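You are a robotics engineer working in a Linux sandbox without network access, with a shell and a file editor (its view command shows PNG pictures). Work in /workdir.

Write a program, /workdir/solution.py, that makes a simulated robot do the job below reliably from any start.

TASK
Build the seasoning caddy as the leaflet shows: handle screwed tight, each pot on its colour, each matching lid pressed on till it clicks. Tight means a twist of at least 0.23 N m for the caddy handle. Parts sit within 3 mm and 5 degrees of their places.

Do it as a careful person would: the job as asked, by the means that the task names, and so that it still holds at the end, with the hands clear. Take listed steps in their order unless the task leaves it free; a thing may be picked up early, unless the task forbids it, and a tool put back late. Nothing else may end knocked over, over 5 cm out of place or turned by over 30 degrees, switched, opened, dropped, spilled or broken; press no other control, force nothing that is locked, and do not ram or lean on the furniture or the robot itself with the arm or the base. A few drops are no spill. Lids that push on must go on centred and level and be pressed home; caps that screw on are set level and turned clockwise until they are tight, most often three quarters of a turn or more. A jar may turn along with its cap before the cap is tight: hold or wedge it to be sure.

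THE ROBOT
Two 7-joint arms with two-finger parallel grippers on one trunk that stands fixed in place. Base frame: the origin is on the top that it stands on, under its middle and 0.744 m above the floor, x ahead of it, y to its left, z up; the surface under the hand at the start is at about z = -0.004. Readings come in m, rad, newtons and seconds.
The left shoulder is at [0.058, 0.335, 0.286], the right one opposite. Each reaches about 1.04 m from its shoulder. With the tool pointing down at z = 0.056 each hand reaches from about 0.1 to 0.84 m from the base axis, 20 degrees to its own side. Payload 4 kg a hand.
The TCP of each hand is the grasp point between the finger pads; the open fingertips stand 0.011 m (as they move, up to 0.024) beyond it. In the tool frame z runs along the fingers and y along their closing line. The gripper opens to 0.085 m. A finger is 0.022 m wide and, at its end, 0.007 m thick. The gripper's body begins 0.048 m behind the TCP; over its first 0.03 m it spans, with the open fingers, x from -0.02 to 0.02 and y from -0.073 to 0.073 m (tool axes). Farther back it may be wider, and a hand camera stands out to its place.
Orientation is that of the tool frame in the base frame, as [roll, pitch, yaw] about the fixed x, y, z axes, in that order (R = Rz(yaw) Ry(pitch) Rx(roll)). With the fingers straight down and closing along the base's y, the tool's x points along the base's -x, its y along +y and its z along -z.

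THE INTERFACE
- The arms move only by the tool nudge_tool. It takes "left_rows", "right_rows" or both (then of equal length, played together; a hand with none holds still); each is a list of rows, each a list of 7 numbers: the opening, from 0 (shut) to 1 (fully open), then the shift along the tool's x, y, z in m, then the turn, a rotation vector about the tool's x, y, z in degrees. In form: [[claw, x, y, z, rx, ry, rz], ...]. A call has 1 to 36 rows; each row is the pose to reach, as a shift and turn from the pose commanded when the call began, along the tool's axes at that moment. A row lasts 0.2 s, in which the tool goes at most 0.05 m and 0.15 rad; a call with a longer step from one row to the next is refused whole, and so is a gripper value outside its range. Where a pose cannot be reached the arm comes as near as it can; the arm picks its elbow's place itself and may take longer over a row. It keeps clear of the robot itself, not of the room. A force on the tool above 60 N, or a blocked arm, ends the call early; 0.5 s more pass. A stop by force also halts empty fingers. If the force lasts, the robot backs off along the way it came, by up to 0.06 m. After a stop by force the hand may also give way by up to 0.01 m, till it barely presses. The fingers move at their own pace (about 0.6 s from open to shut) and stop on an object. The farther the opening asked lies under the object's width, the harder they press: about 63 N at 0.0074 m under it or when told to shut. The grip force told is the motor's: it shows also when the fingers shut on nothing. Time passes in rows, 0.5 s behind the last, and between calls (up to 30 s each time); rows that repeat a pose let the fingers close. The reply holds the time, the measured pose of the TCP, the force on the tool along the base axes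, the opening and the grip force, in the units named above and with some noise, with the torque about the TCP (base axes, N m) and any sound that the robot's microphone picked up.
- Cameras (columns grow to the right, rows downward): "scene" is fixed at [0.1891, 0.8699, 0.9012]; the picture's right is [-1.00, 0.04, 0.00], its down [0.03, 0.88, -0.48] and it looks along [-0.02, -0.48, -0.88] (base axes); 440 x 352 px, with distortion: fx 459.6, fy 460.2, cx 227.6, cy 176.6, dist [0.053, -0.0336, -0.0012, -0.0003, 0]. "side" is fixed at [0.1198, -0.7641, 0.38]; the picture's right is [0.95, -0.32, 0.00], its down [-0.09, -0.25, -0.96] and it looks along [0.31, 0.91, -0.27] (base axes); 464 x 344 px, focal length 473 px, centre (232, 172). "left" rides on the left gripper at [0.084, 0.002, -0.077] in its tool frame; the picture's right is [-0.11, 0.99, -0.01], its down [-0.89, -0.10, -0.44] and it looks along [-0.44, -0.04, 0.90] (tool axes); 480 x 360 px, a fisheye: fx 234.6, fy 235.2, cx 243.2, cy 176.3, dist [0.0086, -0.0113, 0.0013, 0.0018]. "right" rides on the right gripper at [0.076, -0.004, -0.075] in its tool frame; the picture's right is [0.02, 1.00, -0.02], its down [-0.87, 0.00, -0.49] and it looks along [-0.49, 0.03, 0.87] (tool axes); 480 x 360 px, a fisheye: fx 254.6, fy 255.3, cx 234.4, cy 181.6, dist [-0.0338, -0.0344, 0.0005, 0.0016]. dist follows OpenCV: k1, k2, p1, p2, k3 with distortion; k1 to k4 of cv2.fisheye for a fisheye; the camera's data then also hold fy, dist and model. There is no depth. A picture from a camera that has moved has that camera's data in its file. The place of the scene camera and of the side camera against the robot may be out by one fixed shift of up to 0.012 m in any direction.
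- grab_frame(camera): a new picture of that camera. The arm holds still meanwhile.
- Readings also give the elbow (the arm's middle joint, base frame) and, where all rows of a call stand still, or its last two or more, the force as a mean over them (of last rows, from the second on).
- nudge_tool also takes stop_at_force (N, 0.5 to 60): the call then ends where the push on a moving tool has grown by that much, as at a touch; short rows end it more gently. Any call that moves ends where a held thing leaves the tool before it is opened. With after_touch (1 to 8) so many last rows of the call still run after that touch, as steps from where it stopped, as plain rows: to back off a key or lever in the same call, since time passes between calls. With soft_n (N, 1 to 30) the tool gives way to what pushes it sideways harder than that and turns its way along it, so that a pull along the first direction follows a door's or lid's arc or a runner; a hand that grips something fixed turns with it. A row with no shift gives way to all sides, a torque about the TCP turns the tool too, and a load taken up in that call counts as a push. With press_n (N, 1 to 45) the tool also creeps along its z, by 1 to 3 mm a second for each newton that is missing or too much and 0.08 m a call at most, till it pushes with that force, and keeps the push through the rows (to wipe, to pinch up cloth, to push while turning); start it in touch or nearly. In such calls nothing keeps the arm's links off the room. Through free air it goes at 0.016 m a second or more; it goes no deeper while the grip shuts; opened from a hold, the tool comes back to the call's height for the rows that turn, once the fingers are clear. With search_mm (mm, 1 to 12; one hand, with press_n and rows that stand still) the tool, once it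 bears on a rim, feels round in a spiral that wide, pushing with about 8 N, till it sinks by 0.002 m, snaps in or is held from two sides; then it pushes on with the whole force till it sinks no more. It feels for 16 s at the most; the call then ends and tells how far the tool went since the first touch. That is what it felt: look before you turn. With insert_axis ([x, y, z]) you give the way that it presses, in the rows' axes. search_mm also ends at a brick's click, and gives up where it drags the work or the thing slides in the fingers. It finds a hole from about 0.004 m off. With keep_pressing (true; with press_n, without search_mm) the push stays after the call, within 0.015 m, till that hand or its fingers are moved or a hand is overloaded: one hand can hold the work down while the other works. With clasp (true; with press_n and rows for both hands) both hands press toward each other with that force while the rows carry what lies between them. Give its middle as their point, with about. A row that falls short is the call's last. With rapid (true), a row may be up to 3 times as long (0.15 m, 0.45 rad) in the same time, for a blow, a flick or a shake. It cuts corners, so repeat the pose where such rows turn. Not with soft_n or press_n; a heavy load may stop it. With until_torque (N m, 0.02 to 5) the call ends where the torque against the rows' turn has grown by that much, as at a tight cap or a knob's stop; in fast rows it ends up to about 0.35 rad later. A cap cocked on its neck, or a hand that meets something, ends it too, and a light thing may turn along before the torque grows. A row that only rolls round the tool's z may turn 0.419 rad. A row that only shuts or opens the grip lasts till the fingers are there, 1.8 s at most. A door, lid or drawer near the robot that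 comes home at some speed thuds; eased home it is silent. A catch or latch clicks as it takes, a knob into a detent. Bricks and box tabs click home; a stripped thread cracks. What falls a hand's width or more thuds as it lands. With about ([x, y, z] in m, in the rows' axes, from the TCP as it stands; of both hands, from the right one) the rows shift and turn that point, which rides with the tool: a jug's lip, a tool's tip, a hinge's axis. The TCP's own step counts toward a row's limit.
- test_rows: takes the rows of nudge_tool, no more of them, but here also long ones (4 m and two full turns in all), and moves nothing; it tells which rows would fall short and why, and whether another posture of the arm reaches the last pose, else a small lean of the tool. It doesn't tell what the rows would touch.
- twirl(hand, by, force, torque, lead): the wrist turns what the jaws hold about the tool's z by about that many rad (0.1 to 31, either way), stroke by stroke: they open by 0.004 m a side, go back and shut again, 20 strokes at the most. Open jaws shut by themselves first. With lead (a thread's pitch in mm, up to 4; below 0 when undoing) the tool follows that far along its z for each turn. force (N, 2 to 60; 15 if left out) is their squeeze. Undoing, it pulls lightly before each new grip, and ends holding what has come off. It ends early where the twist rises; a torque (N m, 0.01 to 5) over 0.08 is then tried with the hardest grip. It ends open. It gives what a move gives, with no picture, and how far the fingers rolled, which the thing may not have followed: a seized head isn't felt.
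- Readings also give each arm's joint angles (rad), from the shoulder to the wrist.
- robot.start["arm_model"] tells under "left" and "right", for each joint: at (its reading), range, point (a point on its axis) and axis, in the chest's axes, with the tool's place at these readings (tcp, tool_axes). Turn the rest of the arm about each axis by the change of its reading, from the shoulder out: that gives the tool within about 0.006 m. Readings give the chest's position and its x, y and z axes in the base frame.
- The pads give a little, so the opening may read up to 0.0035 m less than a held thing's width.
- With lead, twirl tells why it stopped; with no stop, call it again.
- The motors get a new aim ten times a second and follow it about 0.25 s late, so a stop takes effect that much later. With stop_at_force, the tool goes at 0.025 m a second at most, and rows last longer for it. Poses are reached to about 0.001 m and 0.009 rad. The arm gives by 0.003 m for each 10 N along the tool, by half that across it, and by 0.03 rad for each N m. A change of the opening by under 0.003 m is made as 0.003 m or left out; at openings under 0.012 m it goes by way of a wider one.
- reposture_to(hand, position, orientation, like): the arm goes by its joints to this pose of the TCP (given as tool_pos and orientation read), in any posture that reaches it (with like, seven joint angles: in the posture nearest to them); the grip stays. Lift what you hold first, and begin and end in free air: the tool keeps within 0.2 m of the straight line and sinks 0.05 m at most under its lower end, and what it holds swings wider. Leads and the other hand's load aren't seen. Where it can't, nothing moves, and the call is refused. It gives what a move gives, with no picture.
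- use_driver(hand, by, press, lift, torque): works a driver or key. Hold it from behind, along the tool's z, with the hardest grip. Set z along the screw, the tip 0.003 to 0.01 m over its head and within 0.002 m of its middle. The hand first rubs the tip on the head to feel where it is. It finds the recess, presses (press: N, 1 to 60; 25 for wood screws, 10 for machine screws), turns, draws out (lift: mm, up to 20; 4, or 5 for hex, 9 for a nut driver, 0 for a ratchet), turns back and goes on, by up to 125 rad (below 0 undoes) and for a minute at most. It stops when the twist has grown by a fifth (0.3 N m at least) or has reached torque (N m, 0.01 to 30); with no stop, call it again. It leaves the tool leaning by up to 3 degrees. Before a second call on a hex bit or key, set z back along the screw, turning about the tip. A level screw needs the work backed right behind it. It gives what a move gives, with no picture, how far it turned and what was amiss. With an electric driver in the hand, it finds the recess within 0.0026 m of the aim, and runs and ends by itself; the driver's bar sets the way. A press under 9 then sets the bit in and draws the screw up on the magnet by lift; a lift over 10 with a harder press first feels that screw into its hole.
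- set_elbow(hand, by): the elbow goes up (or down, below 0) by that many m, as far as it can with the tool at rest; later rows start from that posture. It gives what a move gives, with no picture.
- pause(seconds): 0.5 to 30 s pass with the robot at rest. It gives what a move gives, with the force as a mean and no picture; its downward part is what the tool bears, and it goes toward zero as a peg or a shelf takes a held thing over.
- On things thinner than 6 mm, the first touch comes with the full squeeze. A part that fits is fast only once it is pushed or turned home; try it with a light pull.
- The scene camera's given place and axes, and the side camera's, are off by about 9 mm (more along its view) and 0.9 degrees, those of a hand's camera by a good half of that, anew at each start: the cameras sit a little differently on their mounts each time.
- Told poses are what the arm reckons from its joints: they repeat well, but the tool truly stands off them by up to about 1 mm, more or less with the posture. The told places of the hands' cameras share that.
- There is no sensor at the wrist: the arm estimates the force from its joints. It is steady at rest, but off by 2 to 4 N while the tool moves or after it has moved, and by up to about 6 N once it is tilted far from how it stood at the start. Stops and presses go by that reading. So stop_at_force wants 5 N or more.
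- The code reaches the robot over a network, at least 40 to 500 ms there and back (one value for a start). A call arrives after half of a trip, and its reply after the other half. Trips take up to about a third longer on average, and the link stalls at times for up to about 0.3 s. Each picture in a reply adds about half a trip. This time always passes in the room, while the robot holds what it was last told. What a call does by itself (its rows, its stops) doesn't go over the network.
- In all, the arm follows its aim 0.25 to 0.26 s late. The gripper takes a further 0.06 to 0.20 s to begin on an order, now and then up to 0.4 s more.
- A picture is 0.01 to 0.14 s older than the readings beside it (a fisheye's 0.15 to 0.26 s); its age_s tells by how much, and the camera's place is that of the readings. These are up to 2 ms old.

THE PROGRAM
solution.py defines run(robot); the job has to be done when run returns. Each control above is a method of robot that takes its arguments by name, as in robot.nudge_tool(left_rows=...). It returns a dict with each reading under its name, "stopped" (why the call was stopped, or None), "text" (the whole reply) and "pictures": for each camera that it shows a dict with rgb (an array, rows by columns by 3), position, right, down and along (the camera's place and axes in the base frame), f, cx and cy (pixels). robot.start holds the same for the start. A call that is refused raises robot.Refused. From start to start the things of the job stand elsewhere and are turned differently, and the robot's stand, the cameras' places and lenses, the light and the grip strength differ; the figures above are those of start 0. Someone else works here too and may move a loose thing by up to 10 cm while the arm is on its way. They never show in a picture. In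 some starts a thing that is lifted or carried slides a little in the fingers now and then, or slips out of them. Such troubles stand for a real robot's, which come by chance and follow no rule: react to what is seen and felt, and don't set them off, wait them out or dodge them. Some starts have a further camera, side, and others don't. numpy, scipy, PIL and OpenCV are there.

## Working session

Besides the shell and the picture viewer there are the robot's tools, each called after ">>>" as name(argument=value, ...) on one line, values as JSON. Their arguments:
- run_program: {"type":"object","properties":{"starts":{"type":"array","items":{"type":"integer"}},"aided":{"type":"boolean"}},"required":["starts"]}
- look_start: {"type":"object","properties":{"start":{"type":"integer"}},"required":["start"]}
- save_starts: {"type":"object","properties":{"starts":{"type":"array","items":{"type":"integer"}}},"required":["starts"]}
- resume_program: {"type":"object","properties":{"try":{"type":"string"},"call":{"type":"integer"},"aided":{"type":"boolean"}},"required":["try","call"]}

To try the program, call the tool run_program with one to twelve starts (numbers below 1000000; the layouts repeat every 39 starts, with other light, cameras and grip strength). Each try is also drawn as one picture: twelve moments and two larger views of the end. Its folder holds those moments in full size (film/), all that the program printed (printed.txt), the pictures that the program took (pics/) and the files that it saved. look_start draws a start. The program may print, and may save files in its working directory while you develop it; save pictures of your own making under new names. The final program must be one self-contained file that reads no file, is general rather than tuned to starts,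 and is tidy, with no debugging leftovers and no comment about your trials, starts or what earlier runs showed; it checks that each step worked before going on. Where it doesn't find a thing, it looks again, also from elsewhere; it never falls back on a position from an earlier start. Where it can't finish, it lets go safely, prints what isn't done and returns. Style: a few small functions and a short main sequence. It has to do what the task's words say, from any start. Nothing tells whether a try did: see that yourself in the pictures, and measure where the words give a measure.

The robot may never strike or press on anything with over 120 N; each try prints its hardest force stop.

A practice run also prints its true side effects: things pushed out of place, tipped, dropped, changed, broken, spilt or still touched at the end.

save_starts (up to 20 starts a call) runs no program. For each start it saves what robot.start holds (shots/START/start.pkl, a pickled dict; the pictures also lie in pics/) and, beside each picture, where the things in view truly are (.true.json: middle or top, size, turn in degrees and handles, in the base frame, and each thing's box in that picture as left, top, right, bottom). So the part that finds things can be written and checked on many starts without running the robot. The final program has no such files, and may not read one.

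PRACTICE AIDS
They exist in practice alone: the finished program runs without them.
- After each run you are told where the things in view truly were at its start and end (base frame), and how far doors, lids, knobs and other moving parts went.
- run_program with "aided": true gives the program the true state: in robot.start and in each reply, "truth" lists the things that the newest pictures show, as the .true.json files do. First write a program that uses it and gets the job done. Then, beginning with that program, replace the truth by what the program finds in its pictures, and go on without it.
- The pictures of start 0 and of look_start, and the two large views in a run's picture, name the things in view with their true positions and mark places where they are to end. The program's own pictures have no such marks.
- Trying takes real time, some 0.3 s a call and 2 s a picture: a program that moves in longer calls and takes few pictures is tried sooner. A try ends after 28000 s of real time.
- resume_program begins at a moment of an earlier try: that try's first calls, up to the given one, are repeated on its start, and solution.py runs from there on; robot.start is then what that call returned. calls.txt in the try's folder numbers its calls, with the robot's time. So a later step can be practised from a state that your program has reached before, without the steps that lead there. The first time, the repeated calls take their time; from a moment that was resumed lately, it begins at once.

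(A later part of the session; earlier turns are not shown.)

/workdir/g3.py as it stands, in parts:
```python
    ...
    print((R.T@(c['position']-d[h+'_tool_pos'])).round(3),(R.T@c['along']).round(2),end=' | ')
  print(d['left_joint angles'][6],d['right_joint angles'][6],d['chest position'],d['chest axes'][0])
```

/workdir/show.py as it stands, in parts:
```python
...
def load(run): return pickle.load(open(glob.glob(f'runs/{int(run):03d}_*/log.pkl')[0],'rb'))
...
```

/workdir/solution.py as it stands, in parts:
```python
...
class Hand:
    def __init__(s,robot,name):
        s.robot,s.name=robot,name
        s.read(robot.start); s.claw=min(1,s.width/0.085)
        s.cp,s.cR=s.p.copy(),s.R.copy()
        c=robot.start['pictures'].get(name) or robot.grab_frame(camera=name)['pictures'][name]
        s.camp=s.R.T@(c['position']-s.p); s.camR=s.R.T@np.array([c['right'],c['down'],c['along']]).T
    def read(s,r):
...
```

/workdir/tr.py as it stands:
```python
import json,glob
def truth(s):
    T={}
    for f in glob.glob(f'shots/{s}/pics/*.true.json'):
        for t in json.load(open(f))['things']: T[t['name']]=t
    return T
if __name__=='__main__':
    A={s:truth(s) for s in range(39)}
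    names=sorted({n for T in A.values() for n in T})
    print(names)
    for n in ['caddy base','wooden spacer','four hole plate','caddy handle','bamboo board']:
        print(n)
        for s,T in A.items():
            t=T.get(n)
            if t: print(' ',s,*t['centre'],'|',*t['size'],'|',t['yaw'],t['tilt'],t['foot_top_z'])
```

View /workdir/v/a.png

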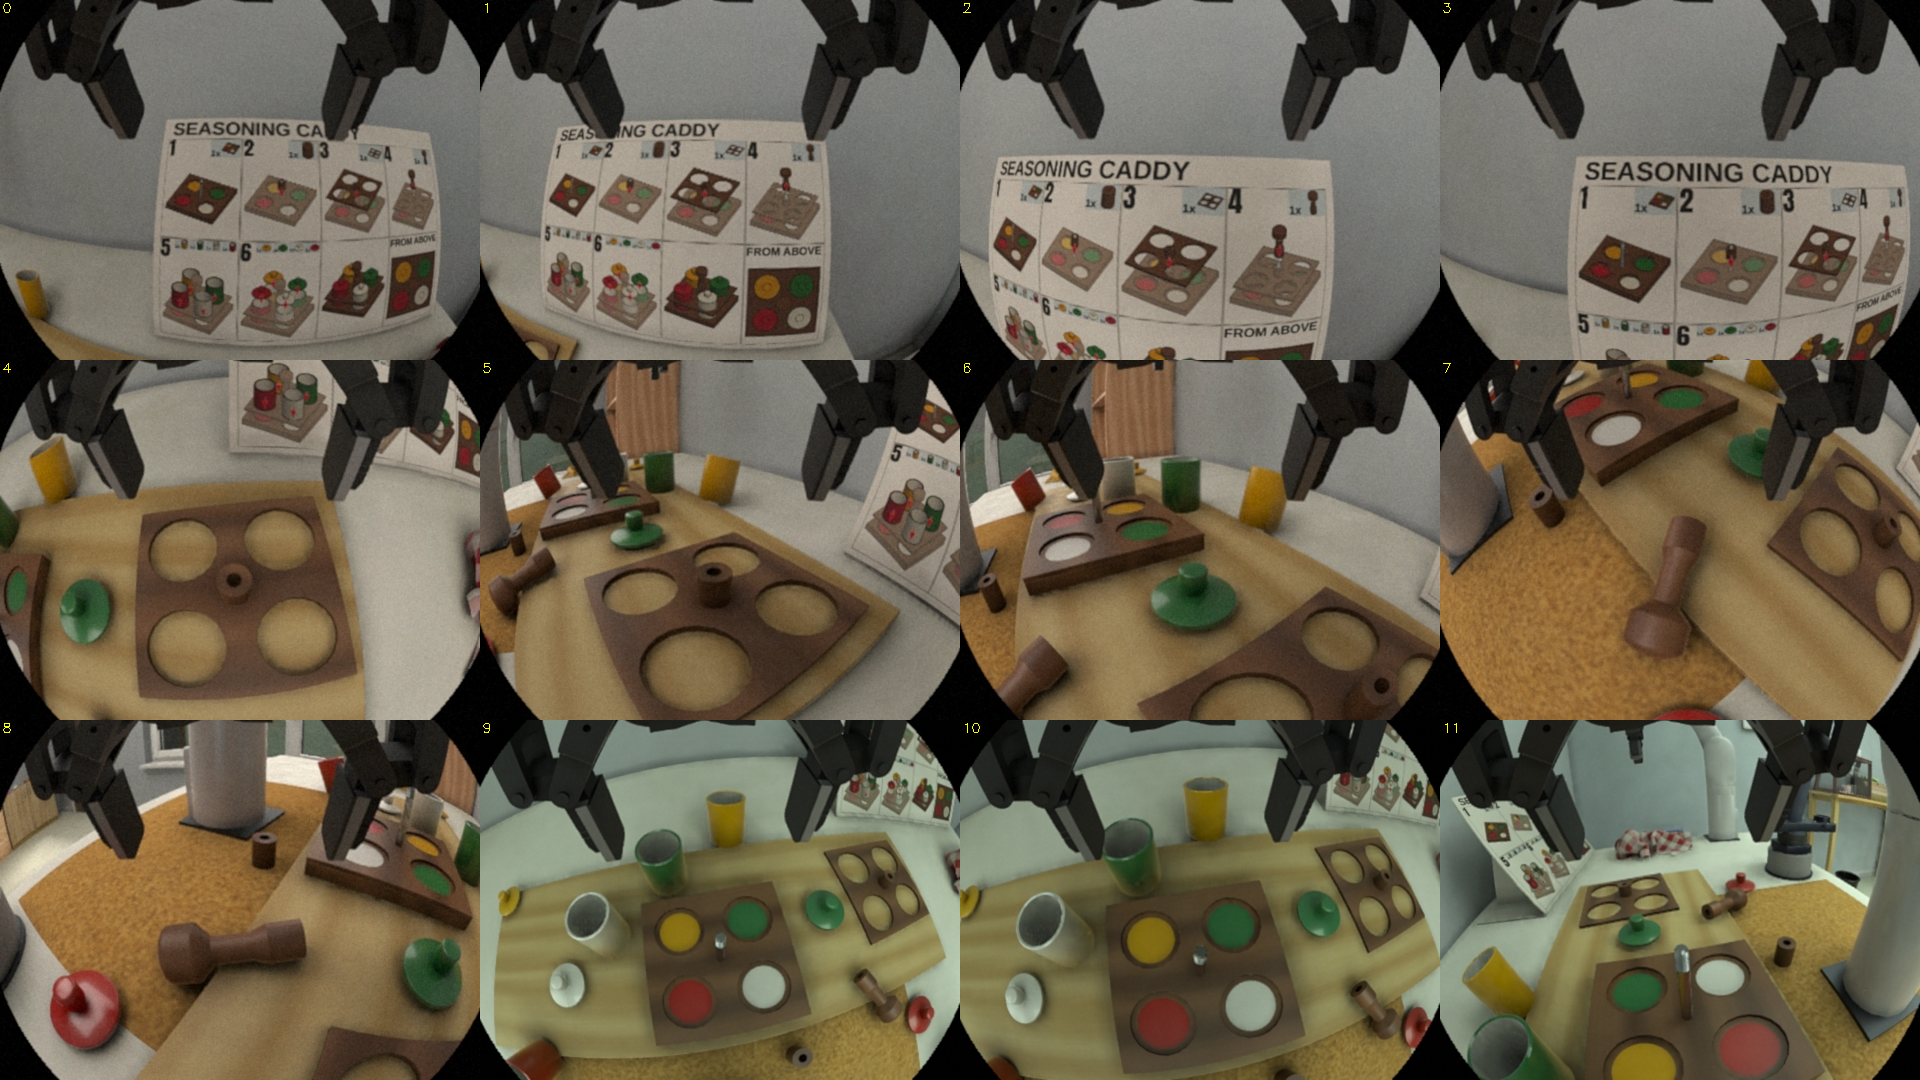

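View /workdir/runs/010_start13/film.png

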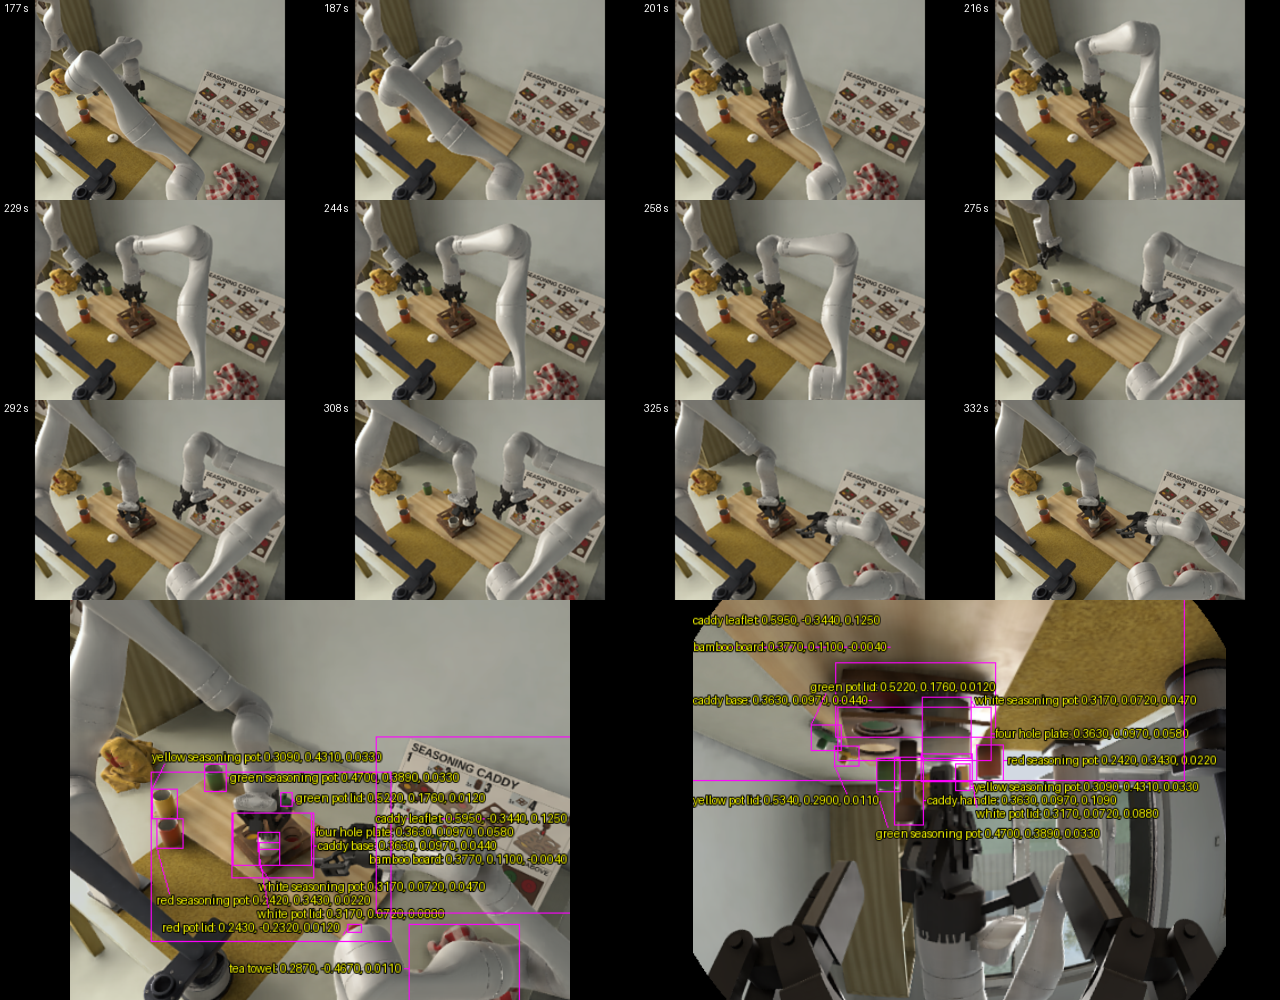

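```bash
cd /workdir && cat > k1.py <<'E'
import pickle,numpy as np
from scipy.spatial.transform import Rotation as Rot
from tr import truth
np.set_printoptions(precision=3,suppress=True,linewidth=160)
for s in (0,5):
  d=pickle.load(open(f'shots/{s}/start.pkl','rb'))
  for h in('left','right'):
    m=d['arm_model'][h]; R=np.eye(3); t=np.zeros(3); out=[]
    for q,p,a in zip(m['at'],m['point'],m['axis']):
        p,a=np.array(p),np.array(a); out.append(np.r_[R@p+t,R@a])
        Q=Rot.from_rotvec(-q*a).as_matrix(); t=t+R@(p-Q@p); R=R@Q
    if s==0: print(np.array(out))
    print(h,R@m['tcp']+t,(R@np.array(m['tool_axes']).T).ravel())
for s in range(39):
    d=pickle.load(open(f'shots/{s}/start.pkl','rb')); T=truth(s); b=np.array(T['caddy base']['centre'])
    g=lambda n: np.array(T[n]['centre'])[:2] if n in T else np.full(2,np.nan)
    print(s,b[:2],np.array(d['left_tool_pos'])-[0,b[1],0],np.array(d['right_tool_pos'])-[0,b[1],0],g('bamboo board')-b[:2],g('caddy leaflet')-[0,b[1]],T['caddy base']['foot_top_z'][0],T['caddy base']['tilt'])
E
python3 k1.py; cat runs/010*/printed.txt | cut -c1-260 | tail -32
```

```text
[[ 0.06   0.33  -0.128  0.     0.    -1.   ]
 [ 0.06   0.335  0.     0.     1.     0.   ]
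 [ 0.06   0.342  0.21   0.    -0.     1.   ]
 [ 0.06   0.335  0.421  0.     1.    -0.   ]
 [ 0.06   0.329  0.629  0.     0.     1.   ]
 [ 0.06   0.329  0.735  0.     1.    -0.   ]
 [ 0.06   0.329  0.903 -0.     0.     1.   ]]
left [0.06  0.329 1.045] [-1. -0. -0.  0. -1.  0. -0.  0.  1.]
[[ 0.06  -0.33  -0.128  0.     0.     1.   ]
 [ 0.06  -0.335  0.    -0.     1.     0.   ]
 [ 0.06  -0.342  0.21  -0.    -0.    -1.   ]
 [ 0.06  -0.335  0.421 -0.     1.    -0.   ]
 [ 0.06  -0.329  0.629 -0.    -0.    -1.   ]
 [ 0.06  -0.329  0.735 -0.     1.    -0.   ]
 [ 0.06  -0.329  0.902 -0.    -0.    -1.   ]]
right [ 0.06  -0.329  1.045] [-1. -0.  0.  0. -1.  0.  0.  0.  1.]
left [0.06  0.329 1.045] [-1.  0. -0. -0. -1. -0. -0. -0.  1.]
right [ 0.06  -0.329  1.045] [-1. -0.  0.  0. -1. -0.  0. -0.  1.]
0 [0.268 0.321] [0.437 0.27  0.267] [ 0.373 -0.272  0.255] [0.032 0.002] [ 0.583 -0.446] 0.007 0
1 [0.336 0.211] [0.4   0.271 0.353] [ 0.368 -0.138  0.268] [ 0.036 -0.018] [nan nan] 0.003 0
2 [ 0.336 -0.255] [0.374 0.215 0.357] [ 0.468 -0.334  0.259] [0.034 0.003] [ 0.672 -0.433] 0.007 0
3 [0.344 0.323] [0.458 0.164 0.291] [ 0.451 -0.236  0.251] [ 0.024 -0.007] [ 0.631 -0.463] 0.007 0
4 [0.361 0.264] [0.421 0.179 0.284] [ 0.376 -0.237  0.348] [ 0.039 -0.005] [nan nan] 0.004 0
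5 [0.309 0.115] [0.427 0.222 0.324] [ 0.375 -0.131  0.304] [ 0.038 -0.025] [nan nan] 0.006 0
6 [0.324 0.082] [0.443 0.423 0.27 ] [ 0.376 -0.081  0.285] [0.028 0.013] [nan nan] 0.004 0
7 [ 0.322 -0.269] [0.459 0.304 0.36 ] [ 0.451 -0.035  0.318] [ 0.037 -0.011] [nan nan] 0.009 0
8 [0.338 0.135] [0.498 0.431 0.262] [ 0.373 -0.093  0.326] [0.011 0.019] [nan nan] 0.006 0
9 [0.336 0.312] [0.421 0.262 0.271] [ 0.451 -0.221  0.281] [ 0.046 -0.013] [ 0.625 -0.46 ] 0.002 0
10 [0.298 0.287] [0.477 0.292 0.265] [ 0.373 -0.242  0.34 ] [ 0.021 -0.008] [ 0.559 -0.43 ] 0.006 0
11 [ 0.341 -0.227] [0.543 0.212 0.336] [ 0.421 -0.341  0.295] [ 0.033 -0.003] [ 0.682 -0.44 ] 0.005 0
12 [0.318 0.211] [0.437 0.396 0.271] [ 0.376 -0.207  0.328] [ 0.021 -0.003] [ 0.592 -0.457] 0.01 0
13 [0.362 0.098] [0.472 0.39  0.293] [ 0.372 -0.046  0.258] [0.014 0.011] [nan nan] 0.001 0
14 [0.297 0.329] [0.209 0.452 0.251] [ 0.375 -0.305  0.333] [ 0.049 -0.011] [ 0.618 -0.465] 0.007 0
15 [ 0.298 -0.167] [0.542 0.211 0.313] [ 0.496 -0.287  0.244] [ 0.037 -0.008] [ 0.595 -0.448] 0.002 0
16 [0.27  0.091] [0.415 0.379 0.337] [ 0.373 -0.042  0.228] [0.03  0.017] [nan nan] 0.008 0
17 [ 0.347 -0.18 ] [0.435 0.328 0.35 ] [ 0.464 -0.103  0.307] [0.009 0.011] [ 0.652 -0.376] 0.006 0
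18 [0.328 0.319] [0.428 0.145 0.324] [ 0.375 -0.29   0.303] [ 0.044 -0.03 ] [ 0.599 -0.481] 0.011 0
19 [0.285 0.327] [0.421 0.297 0.288] [ 0.374 -0.288  0.339] [ 0.036 -0.014] [ 0.607 -0.407] 0.007 0
20 [0.24  0.091] [0.351 0.428 0.352] [ 0.374 -0.05   0.27 ] [ 0.044 -0.006] [nan nan] 0.01 0
21 [ 0.319 -0.157] [0.451 0.247 0.253] [ 0.461 -0.2    0.313] [ 0.044 -0.009] [ 0.631 -0.433] 0.001 0
22 [0.311 0.248] [0.368 0.26  0.347] [ 0.376 -0.231  0.354] [0.034 0.003] [ 0.649 -0.412] 0.005 0
23 [ 0.302 -0.229] [0.543 0.253 0.298] [ 0.499 -0.106  0.244] [ 0.032 -0.001] [ 0.567 -0.423] 0.009 0
24 [0.338 0.117] [0.501 0.431 0.263] [ 0.376 -0.11   0.276] [ 0.018 -0.007] [nan nan] 0.009 0
25 [ 0.271 -0.339] [0.375 0.31  0.264] [ 0.458 -0.268  0.269] [ 0.034 -0.003] [ 0.5   -0.447] 0.003 0
26 [0.352 0.244] [0.463 0.348 0.293] [ 0.376 -0.234  0.352] [ 0.006 -0.005] [ 0.599 -0.484] 0.005 0
27 [0.311 0.247] [0.42  0.237 0.302] [ 0.376 -0.236  0.346] [0.02  0.001] [ 0.598 -0.471] 0.004 0
28 [ 0.319 -0.205] [0.456 0.267 0.256] [ 0.458 -0.089  0.287] [0.015 0.021] [ 0.639 -0.398] 0.005 0
29 [0.301 0.148] [0.357 0.393 0.361] [ 0.375 -0.12   0.351] [ 0.029 -0.017] [nan nan] 0.011 0
30 [ 0.305 -0.271] [0.451 0.183 0.272] [ 0.411 -0.203  0.32 ] [0.021 0.008] [ 0.584 -0.408] 0.005 0
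31 [0.321 0.129] [0.431 0.337 0.3  ] [ 0.374 -0.084  0.351] [ 0.039 -0.005] [nan nan] 0.002 0
32 [ 0.308 -0.295] [0.543 0.285 0.326] [ 0.421 -0.17   0.271] [0.024 0.   ] [ 0.619 -0.406] 0.005 0
33 [ 0.246 -0.212] [0.439 0.35  0.335] [ 0.456 -0.084  0.32 ] [ 0.038 -0.017] [nan nan] 0.011 0
34 [0.245 0.048] [0.487 0.474 0.31 ] [ 0.377 -0.034  0.25 ] [ 0.035 -0.023] [nan nan] 0.007 0
35 [ 0.312 -0.246] [0.459 0.219 0.361] [ 0.427 -0.374  0.281] [ 0.032 -0.01 ] [ 0.612 -0.423] 0.01 0
36 [0.322 0.3  ] [0.168 0.362 0.323] [ 0.371 -0.234  0.26 ] [0.014 0.01 ] [ 0.621 -0.435] 0.004 0
37 [ 0.287 -0.288] [0.376 0.283 0.246] [ 0.441 -0.172  0.298] [0.033 0.003] [ 0.628 -0.415] 0.004 0
38 [ 0.325 -0.282] [0.543 0.27  0.292] [ 0.456 -0.213  0.35 ] [0.033 0.   ] [ 0.626 -0.422] 0.002 0
    white pot lid [0.219, 0.139, 0.145] -7.0 0 [0.13, 0.16]
go left t 306.3 p [ 0.2498 -0.0006  0.1785] err [-0.2 -0.6 -1.5] [ 0.21 -0.29  0.21] F [ 0.   0.1 -2.5] T [-0.01 -0.13 -0.08] w 0.0172 79.8 []
go left t 307.6 p [ 0.3004 -0.0304  0.179 ] err [ 0.4 -0.4 -1. ] [ 0.21 -0.29  0.21] F [-1.1 -0.4 -1.1] T [-0.01 -0.14 -0.08] w 0.0172 80.1 []
    white pot lid [0.299, -0.03, 0.154] -97.0 1 [0.139, 0.17]
go right t 310.4 p [ 0.2998 -0.1806  0.2491] err [-0.2 -0.6 -0.9] [ 0.68 -0.35 -0.12] F [-1.8 -0.3  0.6] T [ 0.08 -0.47 -0.32] w 0.0853 0.1 []
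go right t 311.9 p [ 0.3025 -0.0802  0.1849] err [-0.2  0.2 -0.2] [ 0.39 -0.22 -0.05] F [-1.5 -2.3  0.4] T [ 0.37 -0.35 -0.32] w 0.0853 0.0 []
go right t 313.3 p [ 0.3029 -0.08    0.1653] err [0.2 0.4 0.2] [ 0.51 -0.24 -0.1 ] F [-1.2 -0.5  0.2] T [ 0.09 -0.4  -0.12] w 0.0853 0.0 []
go right t 314.6 p [ 0.3028 -0.0802  0.2056] err [0.1 0.2 0.5] [ 0.39 -0.3  -0.14] F [-0.5 -1.6 -0.8] T [ 0.4  -0.41 -0.15] w 0.0853 0.0 []
go right t 316.0 p [ 0.3025 -0.1104  0.1747] err [-0.2  0.  -0.4] [ 0.62 -0.19 -0.05] F [-0.8 -0.7  0. ] T [ 0.22 -0.45 -0.11] w 0.0853 0.1 []
go left t 317.7 p [0.3162 0.0732 0.1391] err [0.2 0.2 0.1] [ 0.02 -0.12 -0.18] F [ 0.  -1.1 -1.5] T [ 0.14 -0.09 -0.14] w 0.0172 79.5 []
go left t 321.1 p [0.3165 0.0729 0.1143] err [ 0.5 -0.1 15.3] [-0.03 -0.14 -0.3 ] F [-1.4  3.4 -2.1] T [-0.46 -0.32 -0.25] w 0.0172 79.5 ["stopped in row 10 (left hand): the force on the tool changed by as much as was asked; the commanded pose now lies on the 
    white pot lid [0.316, 0.072, 0.089] -71.0 0 [0.074, 0.105]
    white seasoning pot [0.316, 0.073, 0.047] -176.0 0 [0.015, 0.079]
5 left t 322.9 p [0.3169 0.0728 0.1141] err [ 0.4 -0.1 -0.2] [-0.08 -0.1  -0.  ] F [-1.6  3.6  4.9] T [-0.45 -0.22 -0.29] w 0.0172 79.6 []
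    white pot lid [0.316, 0.072, 0.089] -71.0 0 [0.074, 0.104]
    white seasoning pot [0.316, 0.073, 0.047] -176.0 0 [0.015, 0.079]
10 left t 324.6 p [0.3167 0.0729 0.1133] err [ 0.2  0.  -1. ] [ 0.07 -0.15 -0.  ] F [-1.6  5.4  8.9] T [-0.3  -0.19 -0.16] w 0.0172 79.8 ['heard: snap']
    white pot lid [0.316, 0.073, 0.088] -71.0 0 [0.073, 0.103]
    white seasoning pot [0.316, 0.073, 0.047] -176.0 0 [0.015, 0.079]
15 left t 326.4 p [0.3168 0.0728 0.1132] err [ 0.3 -0.1 -1.1] [ 0.07 -0.15 -0.  ] F [-2.1  6.2 13.5] T [-0.31 -0.21 -0.16] w 0.0172 79.8 []
    white pot lid [0.316, 0.072, 0.088] -71.0 0 [0.073, 0.103]
    white seasoning pot [0.316, 0.073, 0.047] -176.0 0 [0.015, 0.079]
20 left t 328.2 p [0.3169 0.0728 0.1132] err [ 0.4 -0.1 -1.1] [ 0.02 -0.18  0.11] F [-2.   5.6 17.6] T [-0.29 -0.16 -0.11] w 0.0172 79.9 []
    white pot lid [0.316, 0.072, 0.088] -71.0 0 [0.073, 0.103]
    white seasoning pot [0.316, 0.072, 0.047] -176.0 0 [0.015, 0.079]
30 left t 330.0 p [0.317  0.0726 0.1131] err [ 0.5 -0.3 -1.2] [ 0.07 -0.15 -0.  ] F [-3.7  7.4 29.5] T [-0.21 -0.02 -0.08] w 0.0172 79.6 []
    white pot lid [0.317, 0.072, 0.088] -71.0 0 [0.073, 0.103]
    white seasoning pot [0.317, 0.072, 0.047] -176.0 0 [0.015, 0.079]
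40 left t 331.7 p [0.317  0.0724 0.1131] err [ 0.5 -0.5 -1.2] [-0.03 -0.2  -0.  ] F [-5.1  9.2 39.5] T [-0.16  0.02 -0.08] w 0.0172 79.4 []
    white pot lid [0.317, 0.072, 0.088] -71.0 0 [0.073, 0.103]
    white seasoning pot [0.317, 0.072, 0.047] -176.0 0 [0.015, 0.079]
dict_keys(['stopped', 'text', 'time_s', 'left_tool_pos', 'left_orientation', 'left_contact_force', 'left_mean force', 'left_ft_torque', 'left_gripper_width', 'left_grasp_force', 'left_joint angles', 'left_elbow', 'right_tool_pos', 'right_orientation', 'right_c
```

>>> save_starts(starts=[39,60])

```text
shots/39: start.pkl, pics/000_scene.true.json, pics/000_right.true.json, pics/000_left.true.json, pics/000_side.true.json
shots/60: start.pkl, pics/000_scene.true.json, pics/000_right.true.json, pics/000_left.true.json, pics/000_side.true.json
```

```bash
cd /workdir && python3 -c "
from tr import truth
for a,b in ((0,39),(21,60)):
    A,B=truth(a),truth(b)
    for n in sorted(A):
        if n in B: print(n,A[n]['centre'],A[n]['tilt'],A[n]['size'],'|',B[n]['centre'],B[n]['tilt'],B[n]['size'])
print(A['caddy handle'],A['four hole plate'])
"
```

```text
bamboo board [0.3, 0.323, 0.001] 0 [0.695, 0.25, 0.011] | [0.3, 0.323, 0.001] 0 [0.695, 0.25, 0.011]
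caddy base [0.268, 0.321, 0.05] 0 [0.157, 0.157, 0.088] | [0.268, 0.321, 0.05] 0 [0.157, 0.157, 0.088]
caddy handle [0.19, 0.142, 0.015] 96 [0.033, 0.033, 0.077] | [0.191, 0.141, 0.015] 96 [0.033, 0.033, 0.077]
caddy leaflet [0.583, -0.125, 0.125] 0 [0.411, 0.188, 0.26] | [0.583, -0.125, 0.125] 0 [0.411, 0.188, 0.26]
four hole plate [0.339, 0.066, 0.019] 0 [0.149, 0.149, 0.025] | [0.339, 0.066, 0.019] 0 [0.149, 0.149, 0.025]
green pot lid [0.311, 0.185, 0.022] 0 [0.054, 0.054, 0.03] | [0.311, 0.185, 0.022] 0 [0.054, 0.054, 0.03]
green seasoning pot [0.383, 0.374, 0.039] 0 [0.052, 0.052, 0.065] | [0.383, 0.374, 0.039] 0 [0.052, 0.052, 0.065]
red pot lid [0.138, 0.062, 0.011] 0 [0.054, 0.054, 0.03] | [0.138, 0.062, 0.011] 0 [0.054, 0.054, 0.03]
red seasoning pot [0.144, 0.549, 0.035] 23 [0.052, 0.052, 0.065] | [0.122, 0.548, 0.028] 0 [0.052, 0.052, 0.065]Traceback (most recent call last):
  File "<string>", line 6, in <module>
    if n in B: print(n,A[n]['centre'],A[n]['tilt'],A[n]['size'],'|',B[n]['centre'],B[n]['tilt'],B[n]['size'])
                                      ~~~~^^^^^^^^
KeyError: 'tilt'
```

```bash
mkdir -p /workdir/src /workdir/dev && cd /workdir && cat > src/10_geometry.py <<'E'
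"""Builds the seasoning caddy: spacer, plate, handle, then the pots and their lids."""
import itertools

import cv2
import numpy as np
from scipy import ndimage
from scipy.spatial.transform import Rotation

MM = 0.001
X, Y, Z = np.eye(3)
DOWN = np.diag([-1.0, 1.0, -1.0, 1.0])


class Trouble(Exception):
    """A step did not work out."""


# ---------------------------------------------------------------- poses (4 x 4 matrices, singly or stacked)

def norm(v):
    return np.sqrt(np.einsum("...i,...i", v, v))


def unit(v):
    return v / (norm(v)[..., None] + 1e-12)


def rigid(offset, rotvec):
    offset, rotvec = np.broadcast_arrays(offset, rotvec)
    pose = np.tile(np.eye(4), offset.shape[:-1] + (1, 1))
    pose[..., :3, :3] = Rotation.from_rotvec(rotvec.reshape(-1, 3) * 1.0).as_matrix().reshape(offset.shape + (3,))
    pose[..., :3, 3] = offset
    return pose


def shift(offset):
    return rigid(offset, np.zeros(3))


def turn(axis, degrees):
    return rigid(np.zeros(3), np.radians(degrees)[..., None] * axis)


def inv(pose):
    return np.linalg.inv(pose)


def origin(pose):
    return pose[..., :3, 3]


def axis_of(pose):
    return pose[..., :3, 2]


def rotated(pose, vectors):
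    return vectors @ np.swapaxes(pose[..., :3, :3], -1, -2)


def placed(pose, points):
    return rotated(pose, points) + pose[..., None, :3, 3]


def rotvec_of(pose):
    return Rotation.from_matrix(pose[..., :3, :3]).as_rotvec()


def angle(a, b):
    return np.degrees(np.arctan2(norm(np.cross(a, b)), np.sum(a * b, -1)))


def swing(a, b):
    """The shortest turn that takes direction a to direction b."""
    return turn(unit(np.cross(a, b)), angle(a, b))


def heading(v):
    return np.degrees(np.arctan2(v[..., 1], v[..., 0]))


def compass(degrees):
    return turn(Z, degrees)[..., :3, 0]


def wrap(degrees, period=360):
    return (degrees + period / 2) % period - period / 2


def grid(*values):
    return [g.ravel() for g in np.meshgrid(*values, indexing="ij")]
E
cat > src/20_arm.py <<'E'


# ---------------------------------------------------------------- the arms

FULL_OPENING = 0.085
TRAVEL_HEIGHT = 0.26


def overhead(pose):
    return shift(np.maximum(0, TRAVEL_HEIGHT - origin(pose)[..., 2:]) * Z) @ pose


class Arm:
    def __init__(self, robot, name):
        self.robot, self.name = robot, name
        self.side = 1 if name == "left" else -1
        model = robot.start["arm_model"][name]
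        joints = np.array(model["point"] + [model["tcp"]]) + robot.start["chest position"]
        self.shoulder = np.r_[joints[0, :2], joints[1, 2]]
        self.upper, self.fore, self.hand = norm(np.diff(joints[1::2], axis=0))
        self.limits = np.array(model["range"]).T
        self.read(robot.start)
        self.opening = min(self.width, FULL_OPENING)
        self.mount = inv(self.pose) @ camera_pose(robot.start["pictures"][name])
        self.mount_error = np.eye(4)

    def read(self, reply):
        value = lambda key: np.array(reply[f"{self.name}_{key}"])
        self.pose = rigid(value("tool_pos"), Rotation.from_euler("xyz", value("orientation")).as_rotvec())
        self.force, self.torque = value("contact_force"), value("ft_torque")
        self.width, self.angles = float(value("gripper_width")), value("joint angles")
        return reply

    def wrist(self, pose):
        return origin(pose) - self.hand * axis_of(pose) - self.shoulder

    def posture(self, poses):
        """Joint angles with the elbow up, for a stack of tool poses."""
        wrist = self.wrist(poses)
        cosine = (norm(wrist) ** 2 - self.upper ** 2 - self.fore ** 2) / (2 * self.upper * self.fore)
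        elbow = np.arccos(np.clip(cosine, -1, 1))
        pitch = np.radians(angle(Z, wrist)) - np.arctan2(np.sin(elbow), self.upper / self.fore + np.cos(elbow))
        rest = inv(turn(Z, heading(wrist)) @ turn(Y, np.degrees(pitch + elbow))) @ poses @ turn(Z, 180)
        roll = wrap(heading(axis_of(rest)), 180)
        rest = turn(Z, -roll) @ rest
        bend, twist = np.arctan2(rest[..., 0, 2], rest[..., 2, 2]), np.arctan2(rest[..., 1, 0], rest[..., 1, 1])
        return np.stack([-self.side * np.radians(heading(wrist)), pitch, 0 * pitch, elbow,
                         self.side * np.radians(roll), bend, self.side * twist], -1)

    def reaches(self, poses):
        angles = self.posture(poses)
        low, high = self.limits + [[.1, .1, .1, .4, .1, .1, .25], [-.1, -.1, -.1, -.04, -.1, -.1, -.25]]
        return ((angles > low) & (angles < high)).all(-1) & (norm(self.wrist(poses)[..., :2]) > 0.19)

    def follow(self, poses, **options):
        """Goes through the poses, one a row."""
        for first in range(0, len(poses), 20):
            steps = inv(self.pose) @ np.array(poses[first:first + 20])
            rows = np.c_[np.full(len(steps), self.opening / FULL_OPENING), origin(steps), np.degrees(rotvec_of(steps))]
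            reply = self.read(self.robot.nudge_tool(**{self.name + "_rows": rows.round(6).tolist()}, **options))
            if reply["stopped"]:
                break
        return reply

    def move(self, goal, step=0.04, **options):
        """Goes straight to the goal."""
        way = inv(self.pose) @ goal
        rows = int(max(norm(origin(way)) / step, norm(rotvec_of(way)) / 0.12)) + 1
        part = np.arange(1, rows + 1)[:, None] / rows
        return self.follow(self.pose @ rigid(part * origin(way), part * rotvec_of(way)), **options)

    def route(self, goal, rows):
        """Poses on the way to the goal that stay off the arm's own column and the end stop of its wrist."""
        ends = np.array([self.pose, goal])
        part = np.arange(rows + 1) / rows
        blend = lambda pair: pair[0] + np.multiply.outer(part, pair[1] - pair[0])
        reach = origin(ends) - self.shoulder
        radius = np.maximum(norm(blend(reach)[:, :2]), min(0.3, *norm(reach[:, :2])))
        places = self.shoulder + compass(blend(heading(reach))) * radius[:, None] + blend(reach) * Z
        yaw = heading((swing(axis_of(ends), -Z) @ ends @ DOWN)[:, :3, 0])
        change = -self.side * np.degrees(np.diff(self.posture(ends)[:, [0, 6]].sum(1))[0])
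        yaw[1] = yaw[0] + change + wrap(yaw[1] - yaw[0] - change)
        return shift(places) @ swing(-Z, blend(axis_of(ends))) @ turn(Z, blend(yaw)) @ DOWN

    def settle(self, goal):
        """Takes up the planned posture at a pose in free air."""
        try:
            self.read(self.robot.reposture_to(
                hand=self.name, position=origin(goal).tolist(), like=self.posture(goal).tolist(),
                orientation=Rotation.from_matrix(goal[:3, :3]).as_euler("xyz").tolist()))
        except self.robot.Refused as refusal:
            print(f"The {self.name} arm keeps its posture: {refusal}")

    def travel(self, goal):
        """Goes up, across and down to the goal."""
        if origin(self.pose)[2] < TRAVEL_HEIGHT - 0.005:
            self.move(overhead(self.pose))
        route = self.route(overhead(goal), 50)
        steps = inv(route[:-1]) @ route[1:]
        rows = int(50 * max(norm(origin(steps)).max() / 0.044, norm(rotvec_of(steps)).max() / 0.13)) + 1
        self.follow(self.route(overhead(goal), rows)[1:])
        self.settle(overhead(goal))
        if origin(goal)[2] < TRAVEL_HEIGHT:
            self.move(goal)

    def grip(self, opening):
        self.opening = np.clip(opening, 0, FULL_OPENING)
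        self.follow([self.pose])


def camera_pose(picture):
    pose = np.eye(4)
    pose[:3] = np.array([picture[key] for key in ("right", "down", "along", "position")]).T
    return rigid(origin(pose), rotvec_of(pose))


def park(arm, beyond):
    """Swings the arm out to its own side, past the given y."""
    out = np.clip(arm.side * (beyond - arm.shoulder[1]), -0.2, 0.28)
    if arm.side * (origin(arm.pose)[1] - arm.shoulder[1]) < out - 0.01 or angle(axis_of(arm.pose), -Z) > 5:
        bearing = arm.side * np.degrees(np.arcsin(out / 0.28))
        spot = (arm.shoulder + 0.28 * compass(bearing)) * (X + Y) + 0.33 * Z
        arm.travel(shift(spot) @ turn(Z, -30 * arm.side) @ DOWN)


def viewpoint(arm, target, lean, twist, distance):
    """The pose in reach that points at the target, as near as can be to the wished lean and twist of the wrist."""
    tilt, bearing, extra = grid(np.arange(0, 41, 5), np.arange(0, 360, 20), np.arange(-60, 61, 20))
    back = (turn(Z, bearing) @ turn(Y, tilt))[:, :3, 2]
    yaw = heading(target - arm.shoulder) + twist + extra
    poses = shift(target + distance * back) @ swing(Z, back) @ turn(Z, yaw) @ DOWN
    wrist = arm.wrist(poses) + arm.shoulder
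    fine = arm.reaches(poses) & arm.reaches(overhead(poses)) & (wrist[:, 0] < 0.56) & (wrist[:, 0] > 0.14)
    fine &= norm((origin(poses) - arm.shoulder)[:, :2]) > 0.2
    fine &= norm((wrist - arm.shoulder * [1, -1, 1])[:, :2]) > 0.22
    return poses[np.argmin(angle(back, lean + Z) + 0.2 * abs(extra) + 1000 * ~fine)]
E
cat > dev/spy.py <<'E'


# ================================================================ development only
import pickle as _pickle, time as _time
LOG, TRUTH = [], {}
np.set_printoptions(precision=4, suppress=True, linewidth=200)


class Spy:
    def __init__(s, robot):
        s.r, s.start, s.Refused, s.n, s.last = robot, robot.start, robot.Refused, 0, robot.start
        s.note(robot.start)

    def note(s, r):
        for t in r.get("truth") or []:
            TRUTH[t["name"]] = t

    def __getattr__(s, name):
        def call(**k):
            s.n += 1
            try:
                r = getattr(s.r, name)(**k)
            except s.Refused as e:
                print(f"   #{s.n} {name} REFUSED {e}")
                raise
            s.note(r)
            h = k.get("hand") or k.get("camera") or ("left" if "left_rows" in k else "right")
            if name == "grab_frame":
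                q = r if h + "_tool_pos" in r else s.last
                LOG.append(dict(tag=str(s.n), hand=h, pic=r["pictures"][h], truth=r.get("truth"), p=q.get(h + "_tool_pos"),
                                o=q.get(h + "_orientation"), w=q.get(h + "_gripper_width")))
                print(f"   #{s.n} pic {len(LOG) - 1} {h}")
            elif h + "_tool_pos" in r:
                s.last = r
                extra = [l[:150] for l in r["text"].split("\n") if not l.startswith(("left_", "right_", "chest", "time_s", "left joints", "right joints"))]
                opts = {a: b for a, b in k.items() if not a.endswith("rows") and a not in ("hand", "position", "orientation", "like")}
                print(f"   #{s.n} {name[:5]} {h[0]} {len(k.get(h + '_rows', []))} t{r['time_s']:.0f} p{r[h + '_tool_pos']} q{np.round(r[h + '_joint angles'], 2).tolist()}"
                      f" F{r[h + '_contact_force']} T{r[h + '_ft_torque']} w{r[h + '_gripper_width']} g{r[h + '_grasp_force']}", opts or "", extra or "")
            return r
        return call


_run = run


def run(robot):
    t0, c0 = _time.time(), _time.process_time()
    try:
        _run(Spy(robot))
    finally:
        print("real", round(_time.time() - t0), "cpu", round(_time.process_time() - c0))
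        _pickle.dump(LOG, open("log.pkl", "wb"))
E
cat > dev/collect.py <<'E'


def run(robot):
    arms = [Arm(robot, n) for n in ("left", "right")]
    mid = np.array([0.32, np.mean([origin(a.pose)[1] for a in arms]), 0])
    if mid[1] < 0: arms.reverse()
    def shot(arm, T):
        arm.travel(T); arm.follow([T]); robot.grab_frame(camera=arm.name)
        print("      want", origin(T), arm.posture(T).round(2), "err", origin(inv(T) @ arm.pose) * 1e3)
    park(arms[1], mid[1] + arms[1].side * 0.3)
    shot(arms[0], viewpoint(arms[0], mid, 0 * Z, -heading(mid - arms[0].shoulder), 0.34))
    base = np.array(TRUTH["caddy base"]["centre"]) * [1, 1, 0]
    for arm, other in (arms, arms[::-1]):
        park(other, base[1] + other.side * 0.42)
        for lean, twist, d in (((0, 0), 0, .2), ((-.45, 0), 120, .24), ((.3, .4 * arm.side), 30, .24), ((.2, -.2 * arm.side), -120, .24)):
            shot(arm, viewpoint(arm, base, np.r_[lean, 0], twist, d))
        for off, twist in (((-.1, .27), -100), ((.14, .27), 0), ((.03, .38), 100)):
            shot(arm, viewpoint(arm, base + [off[0], off[1] * arm.side, 0], 0 * Z, twist, .28))
E
cat src/10_geometry.py src/20_arm.py dev/collect.py dev/spy.py > solution.py; python3 -c "import solution"
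```

```text
(no output)
```

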